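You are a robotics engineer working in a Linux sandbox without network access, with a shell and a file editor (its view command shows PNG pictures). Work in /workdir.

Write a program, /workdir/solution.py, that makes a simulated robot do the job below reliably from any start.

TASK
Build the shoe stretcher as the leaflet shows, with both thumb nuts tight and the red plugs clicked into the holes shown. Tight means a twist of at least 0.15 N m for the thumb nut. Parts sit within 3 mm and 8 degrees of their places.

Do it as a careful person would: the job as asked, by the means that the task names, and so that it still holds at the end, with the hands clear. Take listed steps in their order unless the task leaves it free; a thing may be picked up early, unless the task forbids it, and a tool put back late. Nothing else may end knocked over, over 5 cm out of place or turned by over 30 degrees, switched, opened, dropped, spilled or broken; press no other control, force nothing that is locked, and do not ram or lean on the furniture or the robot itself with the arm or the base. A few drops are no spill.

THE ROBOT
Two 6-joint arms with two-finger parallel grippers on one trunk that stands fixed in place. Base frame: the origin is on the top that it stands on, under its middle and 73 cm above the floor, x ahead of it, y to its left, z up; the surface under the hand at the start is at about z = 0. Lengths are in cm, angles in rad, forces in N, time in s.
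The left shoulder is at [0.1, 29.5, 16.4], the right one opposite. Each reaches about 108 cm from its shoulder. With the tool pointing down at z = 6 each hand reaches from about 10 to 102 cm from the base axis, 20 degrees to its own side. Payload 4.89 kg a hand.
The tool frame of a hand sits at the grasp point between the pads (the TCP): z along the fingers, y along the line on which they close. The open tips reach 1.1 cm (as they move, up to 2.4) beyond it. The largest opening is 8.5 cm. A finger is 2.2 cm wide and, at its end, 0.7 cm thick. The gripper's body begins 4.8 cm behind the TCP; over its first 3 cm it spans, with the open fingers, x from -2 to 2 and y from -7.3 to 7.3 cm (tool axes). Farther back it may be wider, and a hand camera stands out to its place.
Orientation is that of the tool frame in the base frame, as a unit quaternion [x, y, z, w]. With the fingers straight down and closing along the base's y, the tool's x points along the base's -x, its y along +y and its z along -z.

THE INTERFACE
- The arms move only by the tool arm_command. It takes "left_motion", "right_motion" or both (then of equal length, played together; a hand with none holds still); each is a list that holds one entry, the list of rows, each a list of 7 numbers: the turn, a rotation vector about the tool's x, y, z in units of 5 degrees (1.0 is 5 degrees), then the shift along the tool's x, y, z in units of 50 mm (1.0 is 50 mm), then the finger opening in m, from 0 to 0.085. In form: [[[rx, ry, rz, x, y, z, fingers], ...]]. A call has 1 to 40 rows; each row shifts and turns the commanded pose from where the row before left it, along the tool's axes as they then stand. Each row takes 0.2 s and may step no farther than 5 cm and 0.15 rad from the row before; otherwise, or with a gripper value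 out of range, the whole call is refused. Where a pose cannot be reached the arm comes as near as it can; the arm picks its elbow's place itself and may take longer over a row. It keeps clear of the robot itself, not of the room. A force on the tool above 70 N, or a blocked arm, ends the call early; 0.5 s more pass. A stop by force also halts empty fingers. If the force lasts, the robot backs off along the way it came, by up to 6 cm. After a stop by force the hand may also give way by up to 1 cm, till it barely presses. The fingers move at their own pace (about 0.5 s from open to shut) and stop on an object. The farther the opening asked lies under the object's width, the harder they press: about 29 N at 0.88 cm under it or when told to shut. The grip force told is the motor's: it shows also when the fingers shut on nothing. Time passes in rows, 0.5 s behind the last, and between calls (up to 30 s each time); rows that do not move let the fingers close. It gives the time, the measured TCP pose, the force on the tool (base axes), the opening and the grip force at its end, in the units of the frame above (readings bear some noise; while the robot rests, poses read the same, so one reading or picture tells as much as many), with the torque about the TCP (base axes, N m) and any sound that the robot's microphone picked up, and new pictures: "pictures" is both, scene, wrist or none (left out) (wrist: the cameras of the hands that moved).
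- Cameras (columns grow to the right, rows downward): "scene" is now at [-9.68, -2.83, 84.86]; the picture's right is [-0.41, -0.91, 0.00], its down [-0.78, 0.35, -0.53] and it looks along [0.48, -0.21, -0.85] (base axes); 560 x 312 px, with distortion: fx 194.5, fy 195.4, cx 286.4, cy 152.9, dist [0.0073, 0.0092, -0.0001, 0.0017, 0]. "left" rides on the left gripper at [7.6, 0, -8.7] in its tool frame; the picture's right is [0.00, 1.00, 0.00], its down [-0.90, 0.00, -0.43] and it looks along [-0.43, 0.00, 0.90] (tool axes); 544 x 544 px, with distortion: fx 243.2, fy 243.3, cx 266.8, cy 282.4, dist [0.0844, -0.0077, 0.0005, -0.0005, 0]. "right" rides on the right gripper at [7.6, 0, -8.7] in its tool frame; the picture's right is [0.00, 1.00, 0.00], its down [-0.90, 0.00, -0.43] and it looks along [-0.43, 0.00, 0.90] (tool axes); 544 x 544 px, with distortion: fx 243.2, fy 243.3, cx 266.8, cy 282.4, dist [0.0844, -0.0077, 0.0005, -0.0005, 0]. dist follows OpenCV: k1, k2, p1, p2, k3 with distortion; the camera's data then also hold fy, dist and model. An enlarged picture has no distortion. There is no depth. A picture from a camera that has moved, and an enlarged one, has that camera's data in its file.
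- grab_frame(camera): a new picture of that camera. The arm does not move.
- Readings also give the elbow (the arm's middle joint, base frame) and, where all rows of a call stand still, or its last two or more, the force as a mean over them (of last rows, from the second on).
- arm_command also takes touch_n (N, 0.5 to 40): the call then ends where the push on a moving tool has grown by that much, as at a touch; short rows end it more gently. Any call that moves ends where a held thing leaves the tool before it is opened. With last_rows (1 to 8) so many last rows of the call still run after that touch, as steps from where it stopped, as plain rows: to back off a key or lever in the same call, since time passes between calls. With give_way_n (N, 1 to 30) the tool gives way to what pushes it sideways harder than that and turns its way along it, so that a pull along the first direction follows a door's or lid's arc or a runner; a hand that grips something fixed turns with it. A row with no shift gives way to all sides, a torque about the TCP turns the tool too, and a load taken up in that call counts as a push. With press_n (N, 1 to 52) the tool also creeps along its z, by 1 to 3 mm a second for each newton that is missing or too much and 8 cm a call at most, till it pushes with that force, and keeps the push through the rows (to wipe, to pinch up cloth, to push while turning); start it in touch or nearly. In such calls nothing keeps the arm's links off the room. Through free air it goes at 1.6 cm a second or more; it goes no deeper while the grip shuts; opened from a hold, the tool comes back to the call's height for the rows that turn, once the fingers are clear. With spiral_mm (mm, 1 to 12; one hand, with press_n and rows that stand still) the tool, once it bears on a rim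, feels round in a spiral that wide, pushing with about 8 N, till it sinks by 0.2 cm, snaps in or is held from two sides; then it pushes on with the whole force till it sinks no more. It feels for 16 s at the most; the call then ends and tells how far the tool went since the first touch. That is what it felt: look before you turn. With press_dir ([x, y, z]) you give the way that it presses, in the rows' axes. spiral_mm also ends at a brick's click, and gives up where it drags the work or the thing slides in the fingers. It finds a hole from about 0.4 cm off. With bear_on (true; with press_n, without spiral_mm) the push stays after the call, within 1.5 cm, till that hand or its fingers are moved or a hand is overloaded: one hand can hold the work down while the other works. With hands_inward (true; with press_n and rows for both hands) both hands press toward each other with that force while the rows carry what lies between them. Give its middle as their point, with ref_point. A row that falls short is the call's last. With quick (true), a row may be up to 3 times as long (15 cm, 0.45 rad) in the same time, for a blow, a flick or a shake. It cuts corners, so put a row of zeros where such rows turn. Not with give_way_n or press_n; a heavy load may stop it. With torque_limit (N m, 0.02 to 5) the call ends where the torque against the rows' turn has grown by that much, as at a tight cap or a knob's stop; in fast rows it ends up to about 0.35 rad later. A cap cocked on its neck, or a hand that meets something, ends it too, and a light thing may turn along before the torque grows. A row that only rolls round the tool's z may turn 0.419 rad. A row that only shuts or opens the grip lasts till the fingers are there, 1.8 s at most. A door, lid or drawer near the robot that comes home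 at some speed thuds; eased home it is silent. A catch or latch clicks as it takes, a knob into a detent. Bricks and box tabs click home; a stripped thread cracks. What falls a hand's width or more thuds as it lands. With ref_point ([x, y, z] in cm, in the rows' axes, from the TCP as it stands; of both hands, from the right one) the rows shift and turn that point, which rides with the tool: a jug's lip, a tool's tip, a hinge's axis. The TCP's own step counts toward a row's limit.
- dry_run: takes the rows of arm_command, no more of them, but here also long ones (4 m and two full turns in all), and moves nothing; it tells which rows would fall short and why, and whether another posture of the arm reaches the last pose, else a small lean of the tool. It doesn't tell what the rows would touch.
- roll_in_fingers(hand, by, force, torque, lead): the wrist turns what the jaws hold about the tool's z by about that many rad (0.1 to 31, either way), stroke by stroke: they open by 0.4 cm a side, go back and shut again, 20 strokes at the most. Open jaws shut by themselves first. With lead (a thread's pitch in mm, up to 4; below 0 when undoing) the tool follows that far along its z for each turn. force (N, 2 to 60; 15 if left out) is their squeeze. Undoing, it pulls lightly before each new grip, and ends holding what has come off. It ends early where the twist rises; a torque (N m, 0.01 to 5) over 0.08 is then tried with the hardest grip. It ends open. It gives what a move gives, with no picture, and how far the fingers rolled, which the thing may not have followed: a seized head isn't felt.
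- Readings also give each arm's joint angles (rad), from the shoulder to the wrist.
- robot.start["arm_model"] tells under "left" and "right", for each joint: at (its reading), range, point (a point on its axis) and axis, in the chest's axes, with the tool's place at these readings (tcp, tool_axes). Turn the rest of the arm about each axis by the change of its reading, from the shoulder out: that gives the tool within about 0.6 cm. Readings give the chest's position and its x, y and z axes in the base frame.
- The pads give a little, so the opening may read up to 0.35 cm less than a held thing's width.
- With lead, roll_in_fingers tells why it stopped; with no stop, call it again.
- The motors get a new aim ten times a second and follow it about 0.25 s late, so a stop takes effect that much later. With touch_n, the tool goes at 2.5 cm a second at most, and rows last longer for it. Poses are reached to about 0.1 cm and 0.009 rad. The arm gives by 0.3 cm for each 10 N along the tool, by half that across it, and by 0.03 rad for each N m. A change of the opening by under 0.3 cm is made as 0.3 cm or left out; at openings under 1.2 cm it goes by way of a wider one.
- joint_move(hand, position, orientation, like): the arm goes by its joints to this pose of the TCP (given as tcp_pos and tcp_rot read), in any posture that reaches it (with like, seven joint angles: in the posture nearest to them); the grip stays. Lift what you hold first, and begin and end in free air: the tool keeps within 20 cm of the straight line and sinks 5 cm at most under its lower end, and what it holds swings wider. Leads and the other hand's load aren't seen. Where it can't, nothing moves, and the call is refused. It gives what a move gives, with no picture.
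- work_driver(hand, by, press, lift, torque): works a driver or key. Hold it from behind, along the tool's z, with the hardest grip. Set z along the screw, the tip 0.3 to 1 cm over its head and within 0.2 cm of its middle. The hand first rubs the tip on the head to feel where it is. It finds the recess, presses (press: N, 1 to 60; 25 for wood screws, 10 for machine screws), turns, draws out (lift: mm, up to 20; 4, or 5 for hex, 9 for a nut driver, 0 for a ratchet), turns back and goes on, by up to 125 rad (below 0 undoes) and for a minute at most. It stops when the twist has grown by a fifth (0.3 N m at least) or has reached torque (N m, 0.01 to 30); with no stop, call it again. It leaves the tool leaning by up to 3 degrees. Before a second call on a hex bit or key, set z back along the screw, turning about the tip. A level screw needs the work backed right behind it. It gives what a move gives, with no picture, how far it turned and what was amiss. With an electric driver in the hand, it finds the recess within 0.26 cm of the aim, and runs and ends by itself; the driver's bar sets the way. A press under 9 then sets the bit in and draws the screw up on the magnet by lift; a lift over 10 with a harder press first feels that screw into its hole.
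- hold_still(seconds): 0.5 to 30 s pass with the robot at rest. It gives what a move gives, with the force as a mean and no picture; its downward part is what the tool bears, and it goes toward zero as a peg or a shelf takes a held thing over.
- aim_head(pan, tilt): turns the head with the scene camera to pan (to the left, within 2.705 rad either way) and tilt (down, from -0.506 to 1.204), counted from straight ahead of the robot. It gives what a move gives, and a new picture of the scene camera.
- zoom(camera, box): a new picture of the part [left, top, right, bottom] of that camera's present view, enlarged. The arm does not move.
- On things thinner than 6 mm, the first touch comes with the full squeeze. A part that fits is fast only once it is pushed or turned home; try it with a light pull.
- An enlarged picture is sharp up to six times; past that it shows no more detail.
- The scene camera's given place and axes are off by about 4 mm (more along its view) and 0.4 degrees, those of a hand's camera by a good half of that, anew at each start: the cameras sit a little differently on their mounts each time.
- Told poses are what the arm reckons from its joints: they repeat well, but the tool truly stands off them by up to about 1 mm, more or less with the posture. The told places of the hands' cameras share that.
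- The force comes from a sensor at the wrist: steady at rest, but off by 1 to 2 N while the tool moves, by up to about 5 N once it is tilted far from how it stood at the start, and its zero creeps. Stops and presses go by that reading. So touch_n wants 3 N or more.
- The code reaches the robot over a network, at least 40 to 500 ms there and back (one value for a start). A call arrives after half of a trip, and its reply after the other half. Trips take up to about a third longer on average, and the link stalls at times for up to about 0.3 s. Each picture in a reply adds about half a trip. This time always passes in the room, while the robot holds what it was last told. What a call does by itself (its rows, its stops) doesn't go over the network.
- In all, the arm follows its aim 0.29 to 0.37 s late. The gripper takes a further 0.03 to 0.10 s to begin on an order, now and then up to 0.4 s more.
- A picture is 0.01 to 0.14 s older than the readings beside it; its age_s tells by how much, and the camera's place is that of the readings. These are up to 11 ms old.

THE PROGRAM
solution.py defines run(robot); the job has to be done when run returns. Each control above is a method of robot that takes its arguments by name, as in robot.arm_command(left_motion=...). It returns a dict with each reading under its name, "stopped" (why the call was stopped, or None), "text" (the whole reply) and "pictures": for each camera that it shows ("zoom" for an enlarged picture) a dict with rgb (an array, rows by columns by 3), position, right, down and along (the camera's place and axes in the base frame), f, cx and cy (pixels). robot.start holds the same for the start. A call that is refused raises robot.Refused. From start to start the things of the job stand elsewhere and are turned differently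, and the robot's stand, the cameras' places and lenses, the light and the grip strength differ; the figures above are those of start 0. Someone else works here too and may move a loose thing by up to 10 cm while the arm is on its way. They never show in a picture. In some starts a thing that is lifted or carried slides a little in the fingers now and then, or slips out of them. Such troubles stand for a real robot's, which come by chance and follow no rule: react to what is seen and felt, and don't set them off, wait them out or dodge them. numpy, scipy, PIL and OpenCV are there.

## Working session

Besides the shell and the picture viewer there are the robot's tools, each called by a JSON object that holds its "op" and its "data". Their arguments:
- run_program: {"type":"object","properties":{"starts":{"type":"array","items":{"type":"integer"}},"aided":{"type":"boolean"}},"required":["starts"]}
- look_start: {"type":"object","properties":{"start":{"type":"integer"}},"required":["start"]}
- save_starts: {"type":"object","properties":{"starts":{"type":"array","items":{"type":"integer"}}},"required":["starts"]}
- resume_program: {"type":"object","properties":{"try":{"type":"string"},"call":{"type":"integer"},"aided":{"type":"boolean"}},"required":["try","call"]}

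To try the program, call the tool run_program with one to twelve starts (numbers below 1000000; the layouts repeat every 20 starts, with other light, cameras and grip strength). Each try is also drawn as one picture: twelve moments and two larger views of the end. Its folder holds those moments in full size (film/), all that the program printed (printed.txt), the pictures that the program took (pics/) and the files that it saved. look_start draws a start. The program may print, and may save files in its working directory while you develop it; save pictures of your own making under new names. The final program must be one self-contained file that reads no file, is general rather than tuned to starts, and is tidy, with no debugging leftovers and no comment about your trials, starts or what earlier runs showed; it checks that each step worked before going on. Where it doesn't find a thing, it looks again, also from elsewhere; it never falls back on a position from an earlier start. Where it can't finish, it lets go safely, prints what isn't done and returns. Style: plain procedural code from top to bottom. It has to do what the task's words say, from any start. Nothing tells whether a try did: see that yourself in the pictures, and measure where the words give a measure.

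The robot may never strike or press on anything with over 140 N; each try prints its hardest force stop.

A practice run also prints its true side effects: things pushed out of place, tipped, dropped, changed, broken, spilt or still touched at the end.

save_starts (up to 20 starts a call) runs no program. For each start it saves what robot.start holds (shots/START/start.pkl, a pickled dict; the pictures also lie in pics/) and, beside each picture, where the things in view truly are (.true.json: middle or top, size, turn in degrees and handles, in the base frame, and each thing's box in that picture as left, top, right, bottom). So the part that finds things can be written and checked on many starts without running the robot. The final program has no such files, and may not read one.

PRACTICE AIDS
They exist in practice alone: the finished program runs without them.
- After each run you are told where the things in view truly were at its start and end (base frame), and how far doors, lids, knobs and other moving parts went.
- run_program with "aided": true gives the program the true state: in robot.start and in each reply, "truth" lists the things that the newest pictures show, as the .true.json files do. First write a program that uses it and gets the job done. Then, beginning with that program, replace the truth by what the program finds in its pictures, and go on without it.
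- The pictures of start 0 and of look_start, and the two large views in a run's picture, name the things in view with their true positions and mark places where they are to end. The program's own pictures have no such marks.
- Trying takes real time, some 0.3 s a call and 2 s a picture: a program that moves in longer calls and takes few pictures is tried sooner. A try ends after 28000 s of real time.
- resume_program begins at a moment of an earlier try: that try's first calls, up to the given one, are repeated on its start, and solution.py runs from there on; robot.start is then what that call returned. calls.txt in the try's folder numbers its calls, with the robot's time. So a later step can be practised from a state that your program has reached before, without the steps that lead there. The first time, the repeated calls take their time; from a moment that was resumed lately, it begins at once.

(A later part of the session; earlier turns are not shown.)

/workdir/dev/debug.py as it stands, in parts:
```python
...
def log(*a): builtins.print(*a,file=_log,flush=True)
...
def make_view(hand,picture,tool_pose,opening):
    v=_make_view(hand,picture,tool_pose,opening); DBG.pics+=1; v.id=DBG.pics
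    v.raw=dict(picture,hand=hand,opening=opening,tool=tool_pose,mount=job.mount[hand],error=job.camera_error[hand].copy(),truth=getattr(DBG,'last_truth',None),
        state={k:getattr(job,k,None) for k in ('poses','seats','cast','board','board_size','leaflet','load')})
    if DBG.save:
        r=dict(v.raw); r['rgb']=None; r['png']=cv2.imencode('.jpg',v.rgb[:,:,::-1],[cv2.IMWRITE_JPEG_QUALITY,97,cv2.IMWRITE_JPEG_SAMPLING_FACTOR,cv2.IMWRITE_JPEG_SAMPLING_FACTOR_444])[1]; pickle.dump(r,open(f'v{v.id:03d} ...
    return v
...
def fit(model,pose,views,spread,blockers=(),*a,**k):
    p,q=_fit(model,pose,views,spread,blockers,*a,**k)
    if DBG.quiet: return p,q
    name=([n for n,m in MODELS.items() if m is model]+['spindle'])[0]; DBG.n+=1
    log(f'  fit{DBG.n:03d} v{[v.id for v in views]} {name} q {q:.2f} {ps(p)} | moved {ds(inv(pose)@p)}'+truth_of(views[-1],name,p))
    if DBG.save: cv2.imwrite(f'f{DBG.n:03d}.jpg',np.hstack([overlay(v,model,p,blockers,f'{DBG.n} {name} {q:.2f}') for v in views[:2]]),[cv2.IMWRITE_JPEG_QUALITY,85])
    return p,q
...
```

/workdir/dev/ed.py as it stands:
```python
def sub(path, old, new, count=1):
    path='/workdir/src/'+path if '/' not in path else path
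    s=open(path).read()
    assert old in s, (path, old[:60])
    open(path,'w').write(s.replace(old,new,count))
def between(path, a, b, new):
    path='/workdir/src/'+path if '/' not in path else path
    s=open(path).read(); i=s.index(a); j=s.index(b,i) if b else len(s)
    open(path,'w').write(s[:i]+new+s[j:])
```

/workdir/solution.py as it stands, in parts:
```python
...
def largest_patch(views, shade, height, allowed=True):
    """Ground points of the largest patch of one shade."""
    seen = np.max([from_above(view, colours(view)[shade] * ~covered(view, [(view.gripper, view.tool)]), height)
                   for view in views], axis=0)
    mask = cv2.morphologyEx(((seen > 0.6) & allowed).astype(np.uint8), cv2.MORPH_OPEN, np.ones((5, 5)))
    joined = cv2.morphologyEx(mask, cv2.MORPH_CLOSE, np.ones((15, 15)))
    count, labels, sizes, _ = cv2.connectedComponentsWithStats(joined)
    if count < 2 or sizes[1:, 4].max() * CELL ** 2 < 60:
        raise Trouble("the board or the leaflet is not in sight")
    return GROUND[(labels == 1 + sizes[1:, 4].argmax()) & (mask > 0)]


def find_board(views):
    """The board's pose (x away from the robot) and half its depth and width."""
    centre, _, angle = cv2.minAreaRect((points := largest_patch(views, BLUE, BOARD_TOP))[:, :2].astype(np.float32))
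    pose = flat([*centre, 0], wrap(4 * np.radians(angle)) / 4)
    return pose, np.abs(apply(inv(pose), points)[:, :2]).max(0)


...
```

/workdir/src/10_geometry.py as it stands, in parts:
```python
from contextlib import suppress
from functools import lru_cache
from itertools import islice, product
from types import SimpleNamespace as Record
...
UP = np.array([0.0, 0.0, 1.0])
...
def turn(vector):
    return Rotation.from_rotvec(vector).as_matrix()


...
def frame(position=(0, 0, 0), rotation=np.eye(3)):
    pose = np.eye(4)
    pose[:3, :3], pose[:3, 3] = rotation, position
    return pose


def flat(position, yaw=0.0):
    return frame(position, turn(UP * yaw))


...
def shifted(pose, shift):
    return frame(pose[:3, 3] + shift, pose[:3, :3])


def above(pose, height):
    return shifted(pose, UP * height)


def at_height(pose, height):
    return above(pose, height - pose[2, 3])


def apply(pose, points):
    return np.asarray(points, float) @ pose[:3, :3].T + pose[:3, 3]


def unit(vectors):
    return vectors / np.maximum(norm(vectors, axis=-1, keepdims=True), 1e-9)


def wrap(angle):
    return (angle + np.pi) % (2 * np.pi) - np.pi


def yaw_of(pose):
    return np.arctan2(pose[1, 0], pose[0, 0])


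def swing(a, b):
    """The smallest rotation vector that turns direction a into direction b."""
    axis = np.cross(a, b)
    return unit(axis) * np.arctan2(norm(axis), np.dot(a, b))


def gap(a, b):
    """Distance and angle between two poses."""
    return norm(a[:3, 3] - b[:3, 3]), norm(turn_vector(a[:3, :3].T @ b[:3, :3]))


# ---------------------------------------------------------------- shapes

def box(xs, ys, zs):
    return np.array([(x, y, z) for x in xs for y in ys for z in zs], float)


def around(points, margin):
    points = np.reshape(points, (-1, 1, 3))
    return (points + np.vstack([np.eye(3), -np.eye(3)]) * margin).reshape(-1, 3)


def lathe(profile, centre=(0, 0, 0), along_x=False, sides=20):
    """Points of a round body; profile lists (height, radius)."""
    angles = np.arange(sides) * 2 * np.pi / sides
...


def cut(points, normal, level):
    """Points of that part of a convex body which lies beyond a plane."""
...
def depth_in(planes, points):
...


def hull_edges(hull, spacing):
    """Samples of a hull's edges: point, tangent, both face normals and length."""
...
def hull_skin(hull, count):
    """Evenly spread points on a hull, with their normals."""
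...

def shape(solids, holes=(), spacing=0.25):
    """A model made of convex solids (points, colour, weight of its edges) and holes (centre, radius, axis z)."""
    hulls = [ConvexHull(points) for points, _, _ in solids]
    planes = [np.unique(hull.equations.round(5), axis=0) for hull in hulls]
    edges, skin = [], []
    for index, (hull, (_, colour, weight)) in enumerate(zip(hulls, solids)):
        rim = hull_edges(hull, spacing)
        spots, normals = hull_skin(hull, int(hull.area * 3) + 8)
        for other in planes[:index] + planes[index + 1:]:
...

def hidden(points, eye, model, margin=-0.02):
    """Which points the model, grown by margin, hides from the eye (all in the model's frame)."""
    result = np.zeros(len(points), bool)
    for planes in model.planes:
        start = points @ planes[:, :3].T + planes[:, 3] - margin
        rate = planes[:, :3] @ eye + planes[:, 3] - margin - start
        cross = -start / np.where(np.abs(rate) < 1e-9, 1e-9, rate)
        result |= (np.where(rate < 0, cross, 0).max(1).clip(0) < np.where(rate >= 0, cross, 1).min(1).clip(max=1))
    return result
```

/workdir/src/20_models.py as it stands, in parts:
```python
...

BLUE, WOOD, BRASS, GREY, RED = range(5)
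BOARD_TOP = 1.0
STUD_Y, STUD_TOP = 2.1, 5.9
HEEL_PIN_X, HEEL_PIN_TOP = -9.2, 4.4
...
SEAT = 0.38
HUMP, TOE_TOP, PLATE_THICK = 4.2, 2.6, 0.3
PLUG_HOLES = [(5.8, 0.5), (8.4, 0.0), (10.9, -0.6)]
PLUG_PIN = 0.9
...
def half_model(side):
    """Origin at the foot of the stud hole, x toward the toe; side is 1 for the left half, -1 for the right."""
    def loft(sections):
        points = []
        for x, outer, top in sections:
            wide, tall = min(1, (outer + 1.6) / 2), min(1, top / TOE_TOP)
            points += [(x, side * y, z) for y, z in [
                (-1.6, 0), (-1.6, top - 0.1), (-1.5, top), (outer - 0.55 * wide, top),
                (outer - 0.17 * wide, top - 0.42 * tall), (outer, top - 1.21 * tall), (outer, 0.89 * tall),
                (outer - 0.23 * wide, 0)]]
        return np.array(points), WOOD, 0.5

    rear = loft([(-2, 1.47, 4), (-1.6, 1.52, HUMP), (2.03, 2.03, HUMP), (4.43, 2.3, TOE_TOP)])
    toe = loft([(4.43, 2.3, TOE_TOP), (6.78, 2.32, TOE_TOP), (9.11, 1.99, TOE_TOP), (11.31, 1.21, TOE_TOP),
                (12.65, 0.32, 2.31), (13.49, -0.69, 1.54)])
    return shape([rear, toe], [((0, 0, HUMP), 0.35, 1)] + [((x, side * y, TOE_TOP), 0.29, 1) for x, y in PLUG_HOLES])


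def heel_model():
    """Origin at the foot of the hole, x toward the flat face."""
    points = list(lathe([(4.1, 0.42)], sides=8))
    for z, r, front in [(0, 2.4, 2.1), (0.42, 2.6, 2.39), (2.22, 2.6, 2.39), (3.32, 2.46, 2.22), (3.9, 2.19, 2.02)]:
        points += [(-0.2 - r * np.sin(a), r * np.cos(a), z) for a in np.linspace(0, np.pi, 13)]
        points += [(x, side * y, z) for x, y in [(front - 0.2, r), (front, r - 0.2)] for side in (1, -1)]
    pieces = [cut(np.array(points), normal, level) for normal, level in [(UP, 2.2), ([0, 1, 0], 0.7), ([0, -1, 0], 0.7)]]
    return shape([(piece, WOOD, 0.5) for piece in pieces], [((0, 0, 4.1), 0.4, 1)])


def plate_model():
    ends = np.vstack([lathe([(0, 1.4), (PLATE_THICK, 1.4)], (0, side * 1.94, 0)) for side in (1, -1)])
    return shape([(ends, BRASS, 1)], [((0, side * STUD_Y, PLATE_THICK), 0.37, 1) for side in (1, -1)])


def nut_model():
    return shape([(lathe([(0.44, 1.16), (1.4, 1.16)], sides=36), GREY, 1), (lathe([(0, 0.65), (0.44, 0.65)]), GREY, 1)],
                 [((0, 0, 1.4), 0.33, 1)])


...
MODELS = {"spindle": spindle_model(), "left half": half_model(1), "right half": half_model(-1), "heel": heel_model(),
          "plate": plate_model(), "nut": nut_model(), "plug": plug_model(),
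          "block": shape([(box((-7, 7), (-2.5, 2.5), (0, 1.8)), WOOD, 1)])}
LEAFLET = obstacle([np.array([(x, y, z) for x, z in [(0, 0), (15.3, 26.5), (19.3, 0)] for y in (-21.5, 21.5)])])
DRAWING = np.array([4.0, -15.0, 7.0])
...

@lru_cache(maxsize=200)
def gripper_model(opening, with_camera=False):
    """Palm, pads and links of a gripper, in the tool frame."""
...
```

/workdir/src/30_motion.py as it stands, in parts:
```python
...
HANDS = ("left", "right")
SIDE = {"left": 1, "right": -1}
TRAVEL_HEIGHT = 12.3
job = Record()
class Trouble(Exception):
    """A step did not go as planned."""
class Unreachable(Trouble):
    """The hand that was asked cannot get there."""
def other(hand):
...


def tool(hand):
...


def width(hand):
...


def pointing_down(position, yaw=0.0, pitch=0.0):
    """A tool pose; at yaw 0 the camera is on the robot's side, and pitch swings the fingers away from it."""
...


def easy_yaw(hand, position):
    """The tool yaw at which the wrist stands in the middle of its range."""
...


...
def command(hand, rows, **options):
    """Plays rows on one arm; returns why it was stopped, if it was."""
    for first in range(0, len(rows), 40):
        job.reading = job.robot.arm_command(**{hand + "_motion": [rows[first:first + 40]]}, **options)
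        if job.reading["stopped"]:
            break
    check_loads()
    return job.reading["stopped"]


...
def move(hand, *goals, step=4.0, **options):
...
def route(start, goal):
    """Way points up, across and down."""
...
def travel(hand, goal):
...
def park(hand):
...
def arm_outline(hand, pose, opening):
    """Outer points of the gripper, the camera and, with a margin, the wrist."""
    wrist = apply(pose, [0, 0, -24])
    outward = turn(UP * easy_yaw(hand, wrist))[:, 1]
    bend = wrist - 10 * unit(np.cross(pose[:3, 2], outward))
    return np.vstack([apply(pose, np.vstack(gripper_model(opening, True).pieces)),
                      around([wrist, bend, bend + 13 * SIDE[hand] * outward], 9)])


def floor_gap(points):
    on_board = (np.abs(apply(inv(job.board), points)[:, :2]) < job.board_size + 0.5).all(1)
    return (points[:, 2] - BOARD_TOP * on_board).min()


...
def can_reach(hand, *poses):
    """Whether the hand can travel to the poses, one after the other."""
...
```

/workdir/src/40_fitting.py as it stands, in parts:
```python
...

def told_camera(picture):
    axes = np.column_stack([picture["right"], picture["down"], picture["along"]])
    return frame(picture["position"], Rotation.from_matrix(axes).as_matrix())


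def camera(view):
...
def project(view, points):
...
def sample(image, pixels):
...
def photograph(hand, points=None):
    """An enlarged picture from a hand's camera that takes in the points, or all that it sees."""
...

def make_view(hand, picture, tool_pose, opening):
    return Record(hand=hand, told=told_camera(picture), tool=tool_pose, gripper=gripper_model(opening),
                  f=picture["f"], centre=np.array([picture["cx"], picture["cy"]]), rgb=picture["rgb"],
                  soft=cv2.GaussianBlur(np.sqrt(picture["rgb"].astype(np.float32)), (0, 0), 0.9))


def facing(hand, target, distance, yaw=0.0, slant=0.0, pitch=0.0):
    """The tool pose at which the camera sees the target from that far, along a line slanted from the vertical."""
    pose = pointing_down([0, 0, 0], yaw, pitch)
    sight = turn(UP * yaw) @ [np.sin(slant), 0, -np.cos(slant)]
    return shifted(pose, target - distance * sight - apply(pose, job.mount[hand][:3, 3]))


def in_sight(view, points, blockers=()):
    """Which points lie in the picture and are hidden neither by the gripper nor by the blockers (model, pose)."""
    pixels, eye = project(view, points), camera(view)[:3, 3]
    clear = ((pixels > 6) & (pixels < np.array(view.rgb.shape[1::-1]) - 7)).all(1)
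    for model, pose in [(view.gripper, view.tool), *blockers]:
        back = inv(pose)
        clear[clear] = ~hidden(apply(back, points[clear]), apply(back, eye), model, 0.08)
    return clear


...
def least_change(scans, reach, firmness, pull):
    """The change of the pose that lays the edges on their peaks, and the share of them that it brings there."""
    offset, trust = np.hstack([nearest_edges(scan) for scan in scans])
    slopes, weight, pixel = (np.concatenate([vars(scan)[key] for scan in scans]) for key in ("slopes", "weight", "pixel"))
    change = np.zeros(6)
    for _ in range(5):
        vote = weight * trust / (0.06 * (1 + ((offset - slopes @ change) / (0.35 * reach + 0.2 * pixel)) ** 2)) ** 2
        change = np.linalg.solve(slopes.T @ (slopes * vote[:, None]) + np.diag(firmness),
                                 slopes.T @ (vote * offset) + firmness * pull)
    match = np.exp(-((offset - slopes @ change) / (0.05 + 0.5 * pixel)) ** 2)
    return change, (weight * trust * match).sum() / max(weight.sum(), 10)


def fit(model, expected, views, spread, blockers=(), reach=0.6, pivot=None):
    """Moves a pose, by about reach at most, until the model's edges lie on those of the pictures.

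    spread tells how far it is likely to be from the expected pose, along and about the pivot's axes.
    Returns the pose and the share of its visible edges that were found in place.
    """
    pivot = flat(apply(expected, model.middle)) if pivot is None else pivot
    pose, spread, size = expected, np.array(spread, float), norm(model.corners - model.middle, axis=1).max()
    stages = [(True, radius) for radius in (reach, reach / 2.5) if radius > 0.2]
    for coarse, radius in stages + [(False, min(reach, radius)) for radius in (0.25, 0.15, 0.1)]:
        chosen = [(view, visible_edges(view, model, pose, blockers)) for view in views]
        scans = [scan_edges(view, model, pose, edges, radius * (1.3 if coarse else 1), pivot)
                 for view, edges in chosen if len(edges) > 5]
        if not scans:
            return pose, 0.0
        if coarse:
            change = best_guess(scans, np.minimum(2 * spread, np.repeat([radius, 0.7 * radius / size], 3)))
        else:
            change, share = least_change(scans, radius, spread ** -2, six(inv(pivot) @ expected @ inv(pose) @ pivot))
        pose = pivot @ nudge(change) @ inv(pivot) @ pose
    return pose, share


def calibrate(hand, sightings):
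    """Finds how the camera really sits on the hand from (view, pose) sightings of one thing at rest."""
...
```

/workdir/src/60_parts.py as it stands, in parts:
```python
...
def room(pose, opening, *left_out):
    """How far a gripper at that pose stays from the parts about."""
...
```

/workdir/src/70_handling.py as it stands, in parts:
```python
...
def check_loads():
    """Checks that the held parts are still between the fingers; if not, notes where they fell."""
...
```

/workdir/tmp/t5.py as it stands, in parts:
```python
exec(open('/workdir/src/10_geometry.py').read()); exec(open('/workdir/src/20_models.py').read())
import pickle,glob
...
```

```bash
cd /workdir && cp -r src tmp/src_014 && cat > tmp/e1.py <<'E'
exec(open('dev/ed.py').read())
# ---- geometry
sub('10_geometry.py','from functools import lru_cache\nfrom itertools import islice, product','from functools import cache\nfrom itertools import islice, product')
sub('10_geometry.py','''def around(points, margin):''','''def around(points, margin):
    """The points, each shifted by margin along all axes."""''')
between('10_geometry.py','def shape(','def hidden(','''def planes_of(points):
    return np.unique(ConvexHull(points).equations.round(5), axis=0)


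def shape(solids, holes=(), spacing=0.25):
    """A model made of convex solids (points, shade, weight of its edges) and holes (centre, radius, 1 if on top)."""
    hulls = [ConvexHull(points) for points, _, _ in solids]
    planes = [planes_of(points) for points, _, _ in solids]
    edges, skin = [], []
    for index, (hull, (_, shade, weight)) in enumerate(zip(hulls, solids)):
        rim = hull_edges(hull, spacing)
        spots, normals = hull_skin(hull, int(hull.area * 3) + 8)
        for neighbour in planes[:index] + planes[index + 1:]:
            point, n1, n2 = rim[:, 0:3], rim[:, 6:9], rim[:, 9:12]
            rim = rim[np.maximum(depth_in(neighbour, point + 0.06 * n1 - 0.02 * n2),
                                 depth_in(neighbour, point + 0.06 * n2 - 0.02 * n1)) < 0]
            free = depth_in(neighbour, spots + 0.03 * normals) < 0
            spots, normals = spots[free], normals[free]
        rim[:, 12] *= weight / spacing
        edges.append(rim)
        skin.append(np.column_stack([spots, normals, np.full(len(spots), shade)]))
    skin = np.vstack(skin)
    for centre, radius, side in holes:
        edges.append([(*(centre + radius * np.array([np.cos(a), np.sin(a), 0])), -np.sin(a), np.cos(a), 0,
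                       *UP * side, *UP * side, 2) for a in np.arange(16) * np.pi / 8])
        skin = skin[norm(skin[:, :3] - centre, axis=1) > radius + 0.1]
    edges, corners = np.vstack(edges), np.vstack([hull.points[hull.vertices] for hull in hulls])
    n1, n2, middle = edges[:, 6:9], edges[:, 9:12], (corners.min(0) + corners.max(0)) / 2
    return Record(solids=list(solids), holes=list(holes), planes=planes, corners=corners, middle=middle,
                  radius=norm(corners - middle, axis=1).max(), point=edges[:, 0:3], tangent=edges[:, 3:6],
                  n1=n1, n2=n2, weight=edges[:, 12], sharp=((n1 * n2).sum(1) < 0.8) | (n1 == n2).all(1),
                  skin=skin[:, :3], skin_normal=skin[:, 3:6], shade=skin[:, 6].astype(int))


def obstacle(pieces):
    """A model that only takes up room."""
    return Record(solids=[(points, ANY, 0) for points in pieces], planes=[planes_of(points) for points in pieces],
                  corners=np.vstack(pieces))


''')
sub('10_geometry.py','''# ---------------------------------------------------------------- shapes
''','''# ---------------------------------------------------------------- shapes

BLUE, WOOD, BRASS, GREY, RED, ANY = range(6)

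''')
sub('20_models.py','BLUE, WOOD, BRASS, GREY, RED = range(5)\n','')
sub('20_models.py','@lru_cache(maxsize=200)','@cache')
sub('20_models.py','''    return shape([(lathe([(0.44, 1.16), (1.4, 1.16)], sides=36), GREY, 1), (lathe([(0, 0.65), (0.44, 0.65)]), GREY, 1)],
                 [((0, 0, 1.4), 0.33, 1)])''','''    """Origin under the hub."""
    disc, hub = lathe([(0.44, 1.16), (1.4, 1.16)], sides=36), lathe([(0, 0.65), (0.44, 0.65)])
    return shape([(disc, GREY, 1), (hub, GREY, 1)], [((0, 0, 1.4), 0.33, 1), ((0, 0, 0), 0.33, -1)])''')
sub('20_models.py','''    return shape([(ends, BRASS, 1)], [((0, side * STUD_Y, PLATE_THICK), 0.37, 1) for side in (1, -1)])''','''    return shape([(ends, BRASS, 1)], [((0, side * STUD_Y, PLATE_THICK), 0.37, 1) for side in (1, -1)])''')
sub('20_models.py','''    pieces = [cut(np.array(points), normal, level) for normal, level in [(UP, 2.2), ([0, 1, 0], 0.7), ([0, -1, 0], 0.7)]]
    return shape([(piece, WOOD, 0.5) for piece in pieces], [((0, 0, 4.1), 0.4, 1)])''','''    arch = [cut(np.array(points), *plane) for plane in [(UP, 2.2), ([0, 1, 0], 0.7), ([0, -1, 0], 0.7)]]
    return shape([(piece, WOOD, 0.5) for piece in arch], [((0, 0, 4.1), 0.4, 1)])''')
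sub('20_models.py','''    return shape([rear, toe], [((0, 0, HUMP), 0.35, 1)] + [((x, side * y, TOE_TOP), 0.29, 1) for x, y in PLUG_HOLES])''','''    plug_holes = [((x, side * y, TOE_TOP), 0.29, 1) for x, y in PLUG_HOLES]
    return shape([rear, toe], [((0, 0, HUMP), 0.35, 1), *plug_holes])''')
# ---- motion
sub('30_motion.py','''        if job.reading["stopped"]:
            break
    check_loads()''','''        job.clicks += "snap" in job.reading["text"]
        if job.reading["stopped"]:
            break
    check_loads()''')
sub('30_motion.py','apply(pose, np.vstack(gripper_model(opening, True).pieces))','apply(pose, gripper_model(opening, True).corners)')
# ---- fitting
sub('40_fitting.py','''def make_view(hand, picture, tool_pose, opening):
    return Record(hand=hand, told=told_camera(picture), tool=tool_pose, gripper=gripper_model(opening),
                  f=picture["f"], centre=np.array([picture["cx"], picture["cy"]]), rgb=picture["rgb"],
                  soft=cv2.GaussianBlur(np.sqrt(picture["rgb"].astype(np.float32)), (0, 0), 0.9))
''','''def make_view(hand, picture, tool_pose, opening):
    """A picture with its camera, the gripper in front of it and how well each pixel agrees with each shade.

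    The first picture of each camera tells its colour cast, from the blue board.
    """
    rgb = picture["rgb"].astype(np.float32)
    red, green, blue = np.log(cv2.GaussianBlur(rgb, (0, 0), 0.7) + 4).transpose(2, 0, 1)
    if hand not in job.cast:
        warmth = cv2.blur(red - blue, (7, 7))
        job.cast[hand] = np.median(warmth[warmth < np.percentile(warmth, 4) + 0.12]) - SHADES[BLUE, 0]
    warmth, greenness = red - blue - job.cast[hand], green - (red + blue) / 2
    distance = np.array([((warmth - w) / 0.3) ** 2 + ((greenness - g) / 0.13) ** 2 for w, g in SHADES])
    likeness = np.exp(distance.min(0) - distance)
    return Record(hand=hand, told=told_camera(picture), tool=tool_pose, gripper=gripper_model(opening),
                  f=picture["f"], centre=np.array([picture["cx"], picture["cy"]]), light=(red + green + blue) / 3,
                  soft=cv2.GaussianBlur(np.sqrt(rgb), (0, 0), 0.9), shades=np.float32(likeness / likeness.sum(0)))
''')
sub('40_fitting.py','''def told_camera(picture):''','''# The logarithms of red against blue, and of green against both, for BLUE, WOOD, BRASS, GREY and RED.
SHADES = np.array([(-0.5, 0.02), (0.55, 0.07), (1.0, 0.3), (0.0, 0.01), (1.0, -0.3)], np.float32)


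def told_camera(picture):''')
sub('40_fitting.py','''    clear = ((pixels > 6) & (pixels < np.array(view.rgb.shape[1::-1]) - 7)).all(1)
''','''    clear = ((pixels > 6) & (pixels < np.array(view.light.shape[::-1]) - 7)).all(1)
    points = points + 0.3 * unit(eye - points)
''')
sub('40_fitting.py','''    pivot = flat(apply(expected, model.middle)) if pivot is None else pivot
    pose, spread, size = expected, np.array(spread, float), norm(model.corners - model.middle, axis=1).max()
''','''    pivot = flat(apply(expected, model.middle), yaw_of(expected)) if pivot is None else pivot
    pose, spread, corners = expected, np.array(spread, float), apply(inv(pivot) @ expected, model.corners)
    levers = np.r_[1, 1, 1, [norm(np.delete(corners, axis, 1), axis=1).max() / 0.7 for axis in range(3)]]
''')
sub('40_fitting.py','np.minimum(2 * spread, np.repeat([radius, 0.7 * radius / size], 3))','np.minimum(2 * spread, radius / levers)')
sub('40_fitting.py','''    slopes, weight, pixel = (np.concatenate([vars(scan)[key] for scan in scans]) for key in ("slopes", "weight", "pixel"))
''','''    slopes, weight, pixel = map(np.concatenate, zip(*((scan.slopes, scan.weight, scan.pixel) for scan in scans)))
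''')
E
python tmp/e1.py
cat > src/50_search.py <<'E'


# ---------------------------------------------------------------- searching pictures

CELL = 0.3


def grid(centre, cells):
    """Points on the table, so many cells to each side of a centre."""
    xs, ys = (middle + CELL * np.arange(-count, count + 1) for middle, count in zip(centre, cells))
    return np.dstack(np.meshgrid(xs, ys, [0], indexing="ij"))


def laid_out(view, image, ground):
    """What a picture shows at the points of a grid."""
    return cv2.remap(image, project(view, ground).astype(np.float32), None, cv2.INTER_LINEAR, borderValue=0)


def expected_shades(view, known):
    """For each pixel, the shade of the known thing (model, pose) or gripper that shows there, else -1."""
    image, eye = np.full(view.light.shape, -1, np.int16), camera(view)
    solids = [(apply(pose, points), shade) for model, pose in [(view.gripper, view.tool), *known]
              for points, shade, _ in model.solids]
    for points, shade in sorted(solids, key=lambda solid: solid[0][:, 2].max()):
        points = cut(points, eye[:3, 2], eye[:3, 3] @ eye[:3, 2] + 1)
        if len(points):
            outline = cv2.convexHull(project(view, points).round().astype(np.int32))
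            cv2.polylines(cv2.fillConvexPoly(image, outline, shade), [outline], True, shade, 3)
    return image


def largest_patch(views, shade, ground):
    """Those points of a grid that make up the largest patch of one shade."""
    seen = np.max([laid_out(view, view.shades[shade] * (expected_shades(view, []) < 0), ground) for view in views], 0)
    mask = cv2.morphologyEx(np.uint8(seen > 0.6), cv2.MORPH_OPEN, np.ones((5, 5)))
    count, labels, sizes, _ = cv2.connectedComponentsWithStats(cv2.morphologyEx(mask, cv2.MORPH_CLOSE, np.ones((15, 15))))
    if count < 2 or sizes[1:, 4].max() * CELL ** 2 < 60:
        raise Trouble("the board or the leaflet is not in sight")
    return ground[(labels == 1 + sizes[1:, 4].argmax()) & (mask > 0)]


def find_board(views):
    """The board's pose (x away from the robot) and half its depth and width."""
    points = largest_patch(views, BLUE, grid([34, 0], [113, 220]) + UP * BOARD_TOP)
    centre, _, angle = cv2.minAreaRect(points[:, :2].astype(np.float32))
    pose = flat([*centre, 0], wrap(4 * np.radians(angle)) / 4)
    return pose, np.abs(apply(inv(pose), points)[:, :2]).max(0)


def find_leaflet(views):
    """The middle of the foot of the leaflet, which stands behind the board and faces the robot."""
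    points = largest_patch(views, GREY, grid(apply(job.board, [job.board_size[0] + 5, 0, 0]), [15, 140]))
    front = np.percentile(points[:, 0], 4)
    foot = points[points[:, 0] < front + 2]
    return frame([front, (foot[:, 1].min() + foot[:, 1].max()) / 2, 0])


def clues(view, known):
    """Maps of the shades and, last, of small dark spots, without what wide surfaces or the known things explain."""
    maps, expected = view.shades.copy(), expected_shades(view, known)
    span = int(1.3 * view.f / camera(view)[2, 3]) | 1
    for shade, size, share in [(WOOD, 7, 0.55), (GREY, 4, 0.9)]:
        expanse = cv2.morphologyEx(cv2.blur(maps[shade], (5, 5)), cv2.MORPH_OPEN, np.ones((size * span, size * span)))
        maps[shade] *= 1 - share * expanse
    for shade, image in enumerate(maps):
        image[expected == shade] *= 0.15
    spots = np.min([cv2.morphologyEx(view.light, cv2.MORPH_BLACKHAT, np.uint8(line)) for line in
                    (np.ones((1, span)), np.ones((span, 1)), np.eye(span), np.eye(span)[::-1])], axis=0)
    spots = cv2.dilate(np.clip(spots / 0.4, 0, 1), np.ones((3, 3)))
    return np.concatenate([maps, [spots]]) * (expected != ANY)


def guesses(views, known, model, groups, centre, cells, count):
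    """Where around a centre a model covers most of its shades, and its holes dark spots: (cover, pose), best first.

    Each group lists poses to be shifted over the table, and gives count guesses at most.
    """
    maps, rim = [clues(view, known) for view in views], int(model.radius / CELL) + 2
    ground, wider = grid(centre, cells), grid(centre, np.add(cells, rim))
    chosen, (rows, columns, _) = np.random.default_rng(0).permutation(len(model.skin))[:70], ground.shape

    @cache
    def layer(shade, height):
        return sum(laid_out(view, clue[shade], wider + UP * height) for view, clue in zip(views, maps)) / len(views)

    def peaks(pose):
        holes = [hole for hole, _, side in model.holes if side * pose[2, 2] > 0.6]
        points, middle = apply(pose, np.vstack([model.skin[chosen], *holes])), apply(pose, model.middle) * [1, 1, 0]
        weights = unit(np.r_[np.full(len(chosen), 2 / len(chosen)), np.ones(len(holes)) / len(holes)] ** 0.5) ** 2
        steps = ((points - middle) / CELL).round().astype(int) + rim
        cover = np.zeros((rows, columns), np.float32)
        for shade, height, weight, (row, column, _) in zip([*model.shade[chosen], *[-1] * len(holes)],
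                                                           (points[:, 2] * 2).round() / 2, weights, steps):
            cv2.scaleAdd(layer(shade, height)[row:row + rows, column:column + columns], weight, cover, cover)
        top = (cover == cv2.dilate(cover, np.ones((7, 7)))) & (cover > 0.4)
        values, spots = cover[top], ground[top]
        return [(values[k], shifted(pose, spots[k] - middle)) for k in np.argsort(-values)[:count]]

    found = []
    for group in groups:
        kept = []
        for cover, pose in best_first(guess for pose in group for guess in peaks(pose)):
            if len(kept) < count and all(norm(apply(pose - taken, model.middle)) > 1.5 or gap(pose, taken)[1] > 0.4
                                         for _, taken in kept):
                kept.append((cover, pose))
        found += kept
    return best_first(found)


def best_first(scored):
    return sorted(scored, key=lambda entry: -entry[0])


def shade_match(view, model, pose, blockers=()):
    """How well the picture shows a model's shades at that pose, and the share of it that is in sight."""
    points, eye = apply(pose, model.skin), apply(inv(pose), camera(view)[:3, 3])
    facing_us = np.flatnonzero((unit(eye - model.skin) * model.skin_normal).sum(1) > 0.3)
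    facing_us = facing_us[~hidden(model.skin[facing_us], eye, model)]
    seen = facing_us[in_sight(view, points[facing_us], blockers)]
    if len(seen) < 3:
        return 0.0, 0.0
    column, row = project(view, points[seen]).round().astype(int).T
    return view.shades[model.shade[seen], row, column].mean(), len(seen) / len(facing_us)
E
grep -n "is_hole\|\.pieces\|\.colour\|view.rgb\|colours(\|tints(" src/*.py dev/debug.py dev/off.py | cut -c1-150
```

```text
src/60_parts.py:85:    maps, shades, found = clues(view, known), colours(view), []
src/60_parts.py:117:    shades, gone = colours(view), []
src/60_parts.py:211:            match, _ = colour_match(view, colours(view), model_of(name), pose)
src/60_parts.py:215:                match, _ = colour_match(view, colours(view), model_of(name), pose)
src/60_parts.py:249:    light = sample(tints(view)[2], pixels)
src/60_parts.py:251:    shades = sample(colours(view).transpose(1, 2, 0)[..., [WOOD, BRASS, RED]].copy(), pixels)
src/70_handling.py:76:    tips = apply(plan.pose @ plan.grip, np.vstack(gripper_model(kind.width).pieces))[:, 2].min()
```

```bash
cd /workdir && cat > tmp/e2.py <<'E'
exec(open('dev/ed.py').read())
sub('50_search.py','''        weights = unit(np.r_[np.full(len(chosen), 2 / len(chosen)), np.ones(len(holes)) / len(holes)] ** 0.5) ** 2
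''','''        weights = np.array([2 / len(chosen)] * len(chosen) + [1 / len(holes) for _ in holes])
''')
sub('50_search.py','(points[:, 2] * 2).round() / 2, weights, steps):','(points[:, 2] * 2).round() / 2, weights / weights.sum(), steps):')
sub('50_search.py','''            if len(kept) < count and all(norm(apply(pose - taken, model.middle)) > 1.5 or gap(pose, taken)[1] > 0.4
                                         for _, taken in kept):
''','''            gaps = (gap(pose @ frame(model.middle), taken @ frame(model.middle)) for _, taken in kept)
            if len(kept) < count and all(distance > 1.5 or angle > 0.4 for distance, angle in gaps):
''')
sub('30_motion.py','job.clicks += "snap" in','job.clicked |= "snap" in')
sub('30_motion.py','''def floor_gap(points):
    on_board = (np.abs(apply(inv(job.board), points)[:, :2]) < job.board_size + 0.5).all(1)
''','''def floor_gap(points, rim=1.0):
    """How high the points stay over the table and the board, whose blue top is taken with a rim that wide."""
    on_board = (np.abs(apply(inv(job.board), points)[:, :2]) < job.board_size + rim).all(1)
''')
E
python tmp/e2.py
cat > src/60_parts.py <<'E'


# ---------------------------------------------------------------- keeping track of the parts

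def tipped(pitch, roll=0.0):
    return frame(rotation=turn([0, pitch, 0]) @ turn([roll, 0, 0]))


def tilts(pitches, rolls=(0,)):
    return [tipped(pitch, roll) for pitch, roll in product(pitches, rolls)]


def half_kind(side):
    return Record(width=3.9, contact=(4.9, side * 0.35, 1.9), depth=0.65, yaws=(0, np.pi), steepest=0.3,
                  symmetry=1, turns=48, level=BOARD_TOP, rests=tilts([0]),
                  tilts=tilts(np.linspace(-0.36, 0.36, 5), np.arange(-7, 9) * np.pi / 8),
                  lead_in=0.0, entry=STUD_TOP - SEAT, home=1.1, feel=False)


# Gripping: the width between the fingers, the spot that they grip, how far the tips reach past it, the tool's yaws
#   and how far it may lean on the part.
# Searching: how many turns about its axis leave the part the same, in how many steps of a turn it is searched for,
#   how high its lowest point lies at first, how it can rest on the board (best first), how it may lie after a fall.
# Fitting: the height of the spot that enters first, the heights over the seat at which that spot meets its
#   counterpart and at which the part may be let go, and whether it may feel round for its hole.
KINDS = {
    "spindle": Record(width=0.72, contact=(-4.5, 0, 1.56), depth=0.96, yaws=(0, np.pi), steepest=0.55,
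                      symmetry=1, turns=96, level=BOARD_TOP, rests=tilts([0]),
                      tilts=tilts([-0.1, 0, 0.1], np.arange(-5, 6) * np.pi / 8)),
    "left half": half_kind(1),
    "right half": half_kind(-1),
    "plate": Record(width=2.8, contact=(0, 0, 0.15), depth=0.5, yaws=(np.pi / 2,), steepest=0.3,
                    symmetry=2, turns=24, level=1.7, rests=tilts([0]),
                    tilts=tilts(np.arange(-3, 4) * 0.4, np.arange(5) * 0.3),
                    lead_in=0.0, entry=STUD_TOP - SEAT - HUMP, home=0.7, feel=True),
    "nut": Record(width=2.3, contact=(0, 0, 0.95), depth=0.4, yaws=(0,), steepest=0.3,
                  symmetry=12, turns=12, level=BOARD_TOP, rests=tilts([0, np.pi / 2]),
                  tilts=tilts(np.linspace(0, np.pi, 9)),
                  lead_in=0.0, entry=STUD_TOP - SEAT - HUMP - PLATE_THICK, home=0.78, feel=True),
    "heel": Record(width=5.2, contact=(-0.2, 0, 2.4), depth=0.8, yaws=(0, np.pi), steepest=0.55,
                   symmetry=1, turns=12, level=BOARD_TOP, rests=tilts([0, np.pi / 2]),
                   tilts=tilts(np.arange(-4, 5) * np.pi / 8, np.arange(-7, 9) * np.pi / 8),
                   lead_in=2.2, entry=HEEL_PIN_TOP - SEAT, home=0.3, feel=True),
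    "plug": Record(width=1.7, contact=(0, 0, 0.5), depth=0.28, yaws=(0,), steepest=0.55,
                   symmetry=12, turns=12, level=1.9, rests=tilts([0.98, np.pi / 2]),
                   tilts=tilts(np.linspace(0, np.pi, 9)),
                   lead_in=-PLUG_PIN, entry=PLUG_PIN, home=0.62, feel=True),
    "block": Record(symmetry=2, turns=48, level=BOARD_TOP)}
RESTING = [1, 1, 0.015, 0.015, 0.015, 0.2]
LYING = [1, 1, 0.2, 0.02, 0.02, 0.2]
ANYHOW = [1, 1, 0.6, 0.2, 0.2, 0.3]
IN_HAND = [0.15, 0.1, 0.7, 0.03, 0.06, 0.08]
HEIGHTS = range(7)
SURE = 0.42
LOOKOUTS = [(42, 27, 30, 0), (39, 16, 33, 0), (38, 40, 24, 0.6), (30, 14, 24, -0.8)]


def kind_of(name):
    return KINDS[name.rstrip(" 0123456789")]


def model_of(name):
    return job.stretcher if name == "spindle" else MODELS[name.rstrip(" 0123456789")]


def is_round(name):
    return kind_of(name).symmetry > 2


def things(*left_out):
    """Models and poses of all that is known to stand about, the leaflet first."""
    parts = [(model_of(name), pose) for name, pose in job.poses.items() if name not in left_out]
    return [(LEAFLET, job.leaflet), *parts]


def add_to_stretcher(name, seat):
    """From now on the part is seen and avoided as one with the spindle."""
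    whole, part = job.stretcher, model_of(name)
    job.stretcher = shape(whole.solids + [(apply(seat, points), *looks) for points, *looks in part.solids],
                          whole.holes + [(apply(seat, centre), *size) for centre, *size in part.holes])
    job.seats[name] = seat
    del job.poses[name]


def lose(name):
    """From now on the part has to be searched for, first near where it was."""
    job.last_seen[name] = middle_of(name, job.poses.pop(name))


def twins(name, pose):
    """The poses in which a part looks and fits the same."""
    count = kind_of(name).symmetry
    return [pose @ flat([0, 0, 0], 2 * np.pi * k / count) for k in range(count)]


def middle_of(name, pose):
    return apply(pose, model_of(name).middle)


def nearer_hand(point):
    return HANDS[int(point[1] < 0)]


def resting(name, pose, level=BOARD_TOP):
    """A pose lowered or raised until the part's lowest point lies at that level."""
    return above(pose, level - apply(pose, model_of(name).corners)[:, 2].min())


def level_off(name, pose):
    """Takes the small errors out of the pose of a part that stands level, and turns a tipped round part to suit."""
    centre, axis = middle_of(name, pose), pose[:3, 2]
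    if abs(axis[2]) > np.cos(0.2 if is_round(name) else 0.07):
        pose = frame(centre, turn(swing(axis, UP * np.sign(axis[2])))) @ frame(-centre) @ pose
    elif is_round(name):
        pose = pose @ flat([0, 0, 0], np.arctan2(pose[2, 1], pose[2, 0]))
    return resting(name, pose) if gap(pose, resting(name, pose))[0] < 0.25 else pose


def room(pose, opening, *left_out):
    """How far a gripper at that pose stays from the parts about."""
    parts = [apply(inv(pose) @ place, np.vstack([model.point, model.skin])) for model, place in things(*left_out)[1:]]
    points = np.vstack([UP * 20, *(points[norm(points, axis=1) < 18] for points in parts)])
    return min(-depth_in(planes, points).max() for planes in gripper_model(opening, True).planes)


def close_up(hand, name, pose, margin=1.0):
    return photograph(hand, around(apply(pose, model_of(name).corners), margin))


def judge(views, name, pose, spread, reach=0.9, others=()):
    """Fits a part to pictures. Gives a score from 0 to 1 for how surely they show it, and its pose."""
    model, known = model_of(name), [*things(name), *others]
    pose, quality = fit(model, pose, views, spread, known, reach)
    match, seen = np.transpose([shade_match(view, model, pose, known) for view in views])
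    sunk = min(0, floor_gap(apply(pose, model.corners), -0.3) + 0.15)
    return quality * np.sqrt(match @ seen / max(seen.sum(), len(views) / 2)) * np.exp(-(sunk / 0.35) ** 2), pose


def search(views, name, attitudes, levels, spread, near=None):
    """Where pictures may show a part, near a point or anywhere about the board: (score, pose), best first."""
    kind = kind_of(name)
    groups = [[resting(name, flat([0, 0, 0], 2 * np.pi * k / kind.turns) @ attitude, level) for level in levels
               for k in range(kind.turns // (kind.symmetry if abs(attitude[2, 2]) > 0.99 else 1))]
              for attitude in attitudes]
    centre, extent = (job.board[:3, 3], job.board_size + 15) if near is None else (near, [3.0, 3.0])
    found = guesses(views, things(name), model_of(name), groups, centre, np.divide(extent, CELL).astype(int), 6)
    judged = [(cover, *judge(views, name, pose, spread)) for cover, pose in found[:60]]
    return best_first((score * np.sqrt(cover), pose) for cover, score, pose in judged)


def distinct(name, found, places):
    """Those of the found poses that are not yet among the places; each is added to them."""
    for score, pose in found:
        if score > 0.08 and all(norm(middle_of(name, pose) - place) > 2.5 for place in places):
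            places.append(middle_of(name, pose))
            yield pose


def spot(views, name):
    """Searches the hands' present wide pictures for a part that stands as at first, and notes where it is."""
    upright = name, [np.eye(4)], [kind_of(name).level], LYING
    found, view = max(((search([view], *upright), view) for view in views),
                      key=lambda result: result[0][0][0] if result[0] else 0)
    for rough in islice(distinct(name, found, []), 3):
        for score, pose in search([close_up(view.hand, name, rough, 2.5)], *upright, middle_of(name, rough))[:1]:
            if score > SURE:
                job.poses[name] = resting(name, level_off(name, pose), kind_of(name).level)
                return


def lookout(hand, x, y, height, yaw):
    return pointing_down([x, SIDE[hand] * y, height], SIDE[hand] * yaw, -0.3)


def survey(names):
    """Finds the board, the leaflet and as many of the parts as both hands see from over the board."""
    views, job.poses = [], {}
    for hand in HANDS:
        move(hand, *route(tool(hand), lookout(hand, *LOOKOUTS[0])))
    for hand in HANDS:
        travel(hand, lookout(hand, *LOOKOUTS[job.retries % 2]))
        views.append(photograph(hand))
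    job.board, job.board_size = find_board(views)
    job.leaflet = find_leaflet(views)
    for name in names:
        spot(views, name)


def viewpoint(hand, point, turn_by, slant, pitch=0.0):
    """A tool pose that looks at a point from near."""
    pose = facing(hand, point, 21, easy_yaw(hand, point) + turn_by, slant, pitch)
    return at_height(pose, max(pose[2, 3], TRAVEL_HEIGHT))


def look_round(hand, name, pose, margin):
    """Brings a hand's camera to one clear view of a part after another, and gives the pictures."""
    point, sights = middle_of(name, pose), []
    park(other(hand))
    for slant, turn_by in product((0, 0.45, -0.3, 0.65), (0, 1.2, -1.2, 2.4, -2.4)):
        goal = viewpoint(hand, point, turn_by, slant)
        eye = (goal @ job.mount[hand])[:3, 3]
        sight = unit(eye - point)
        if all(sight @ earlier < 0.93 for earlier in sights) and not any(
                hidden(apply(inv(place), [point + sight]), apply(inv(place), eye), model)[0]
                for model, place in things(name)) and can_reach(hand, goal):
            travel(hand, goal)
            sights.append(sight)
            yield close_up(hand, name, pose, margin)


def make_out(name, rough):
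    """Looks from three sides at a place where a part may lie in any way. Gives the best score and pose."""
    hand = nearer_hand(point := middle_of(name, rough))
    views = list(islice(chain(look_round(hand, name, rough, 2.5), look_round(other(hand), name, rough, 2.5)), 3))
    found = search(views, name, kind_of(name).tilts, HEIGHTS, ANYHOW, point) if len(views) > 1 else []
    return found[0] if found else (0.0, None)


def take_stock(view):
    """Checks the known things against a wide picture, and searches it for those that are no longer in their places."""
    for name, pose in list(job.poses.items()):
        match, seen = shade_match(view, model_of(name), pose, things(name))
        if name == "spindle" and seen > 0.3:
            score, pose = judge([close_up(view.hand, name, pose)], name, pose, RESTING)
            if score > SURE:
                job.poses[name] = level_off(name, pose)
            else:
                spot([view], name)
        elif seen > 0.7 and match < 0.35:
            lose(name)
            spot([view], name)


def find(name):
    """Looks for a part until it is found: from over where it was last, then from other places."""
    places, tried = [(hand, lookout(hand, *numbers)) for numbers in LOOKOUTS for hand in HANDS], []
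    if (last := job.last_seen.get(name)) is not None:
        places.sort(key=lambda place: norm(place[1][:2, 3] - last[:2]))
        places.insert(0, (nearer_hand(last), pointing_down([np.clip(last[0] + 10, 34, 44), last[1], 22], 0, -0.3)))
    best = 0.3, None
    for hand, place in places:
        views = []
        park(other(hand))
        for pose in (shifted(place, [0, aside, 0]) for aside in (6, -6)):
            if can_reach(hand, pose):
                travel(hand, pose)
                views.append(photograph(hand))
                take_stock(views[-1])
        found = search(views, name, [np.eye(4), *kind_of(name).rests], HEIGHTS, ANYHOW) if views else []
        for rough in islice(distinct(name, found, tried), 2):
            best = best_first([best, make_out(name, rough)])[0]
            if best[0] > SURE:
                break
        if best[0] > SURE:
            break
    if best[1] is None:
        raise Trouble(f"the {name} is nowhere to be seen")
    job.poses[name] = level_off(name, best[1])


def pose_of(name):
    if name not in job.poses:
        find(name)
    return job.poses[name]


def inspect(hand, name):
    """Measures a part from above, searching for it anew where it has moved. Gives the picture."""
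    for _ in range(3):
        view = next(look_round(hand, name, pose_of(name), 2.0), None)
        if view is None:
            raise Unreachable(f"the {hand} hand cannot look at the {name}")
        score, pose = judge([view], name, job.poses[name], RESTING)
        if score > 0.36:
            job.poses[name] = level_off(name, pose)
            return view
        lose(name)
    raise Trouble(f"the {name} cannot be made out")


def tune_camera(hand):
    """Looks at the spindle from several sides to learn how the camera sits on the hand."""
    survey(["spindle"])
    if "spindle" not in job.poses:
        raise Trouble("the spindle is not in sight")
    pose, views = job.poses["spindle"], []
    park(other(hand))
    for angles in [(0.3, 0.1, 0), (0.9, 0.1, -0.4), (1.8, 0.2, 0), (0, 0.5, 0.35), (-0.9, 0.1, -0.4), (-1.8, 0.2, 0),
                   (-2.5, 0.2, 0), (2.5, 0.2, 0), (0, -0.2, -0.4), (1.2, 0.5, 0.3), (-1.2, 0.5, 0.3)]:
        goal = viewpoint(hand, apply(pose, [0, 0, 3]), *angles)
        if len(views) < 6 and room(goal, job.opening[hand]) > 1 and can_reach(hand, goal):
            travel(hand, goal)
            views.append(close_up(hand, "spindle", pose, 1.4))
    for reach in (1.1, 0.2):
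        fits = [fit(job.stretcher, pose, [view], [1, 1, 0.4, 0.02, 0.02, 0.05], reach=reach) for view in views]
        sightings = [(view, seen) for view, (seen, quality) in zip(views, fits) if quality > 0.5]
        if len(sightings) < 4:
            raise Trouble("the spindle was seen from too few sides")
        pose, misfit = calibrate(hand, sightings)
    if misfit > 4 + job.retries:
        job.camera_error[hand] = np.eye(4)
        raise Trouble("the views of the spindle do not agree")


def plug_marks(view):
    """The holes (side, number) that the leaflet's view from above marks red, if the picture shows that view."""
    sheet = np.dstack(np.meshgrid(np.arange(0, 16, 0.04), np.arange(-27, -3, 0.04), [0], indexing="ij"))
    pixels = project(view, apply(job.leaflet @ tipped(-np.pi / 3), sheet))
    ink = cv2.morphologyEx(sample(view.light, pixels), cv2.MORPH_BLACKHAT, np.ones((81, 81))) > 0.3
    wood, brass, red = (sample(view.shades[shade], pixels) for shade in (WOOD, BRASS, RED))
    holes = {(side, number): (x, side * (STUD_Y + y)) for side in (1, -1) for number, (x, y) in enumerate(PLUG_HOLES)}
    count, labels = cv2.connectedComponents(np.uint8(ink | (wood + brass + red > 0.5)))
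    for label in range(1, count):
        points, marked = sheet[labels == label][:, :2], (labels == label) & (red > 0.5)
        if marked.sum() < 60 or not 6 < np.ptp(points[:, 1]) < 11:
            continue
        forward = np.linalg.svd(points - points.mean(0), full_matrices=False)[2][0]
        forward *= np.sign((sheet[marked][:, :2].mean(0) - points.mean(0)) @ forward)
        axes = np.array([forward, [-forward[1], forward[0]]]).T
        low, high = (points @ axes).min(0), (points @ axes).max(0)
        _, _, sizes, centres = cv2.connectedComponentsWithStats(np.uint8(marked))
        dots = sample(np.float32(sheet[..., :2]), centres[1:][sizes[1:, 4] > 20]) @ axes
        dots = (dots - [high[0], (low[1] + high[1]) / 2]) * (TOE_X - BUTT_X) / (high[0] - low[0]) + [TOE_X, 0]
        marks = [hole for hole, place in holes.items() if norm(dots - place, axis=1).min() < 1.0]
        if len(marks) == len(dots) == 3:
            return sorted(marks, key=lambda hole: hole[1])
    return []


def read_leaflet():
    """Reads from the leaflet which holes take the three plugs."""
    target = apply(job.leaflet, DRAWING + [0, (0, -3, 3)[job.retries % 3], 0])
    for hand, distance, slant in [("right", 26, 0.96), ("right", 30, 0.8), ("left", 28, 0.9)]:
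        park(other(hand))
        pose = facing(hand, target, distance, 0, slant, 0.7)
        if can_reach(hand, pose):
            travel(hand, pose)
            for margin in (8, 12):
                if marks := plug_marks(photograph(hand, around(target, margin))):
                    return marks
    raise Trouble("the leaflet cannot be read")
E
python - <<'E'
exec(open('/workdir/dev/ed.py').read())
sub('10_geometry.py','import islice, product','import chain, islice, product')
sub('20_models.py','KNOB = ','TOE_X, BUTT_X = 13.5, -18.3\nKNOB = ')
E
```

```text
(no output)
```

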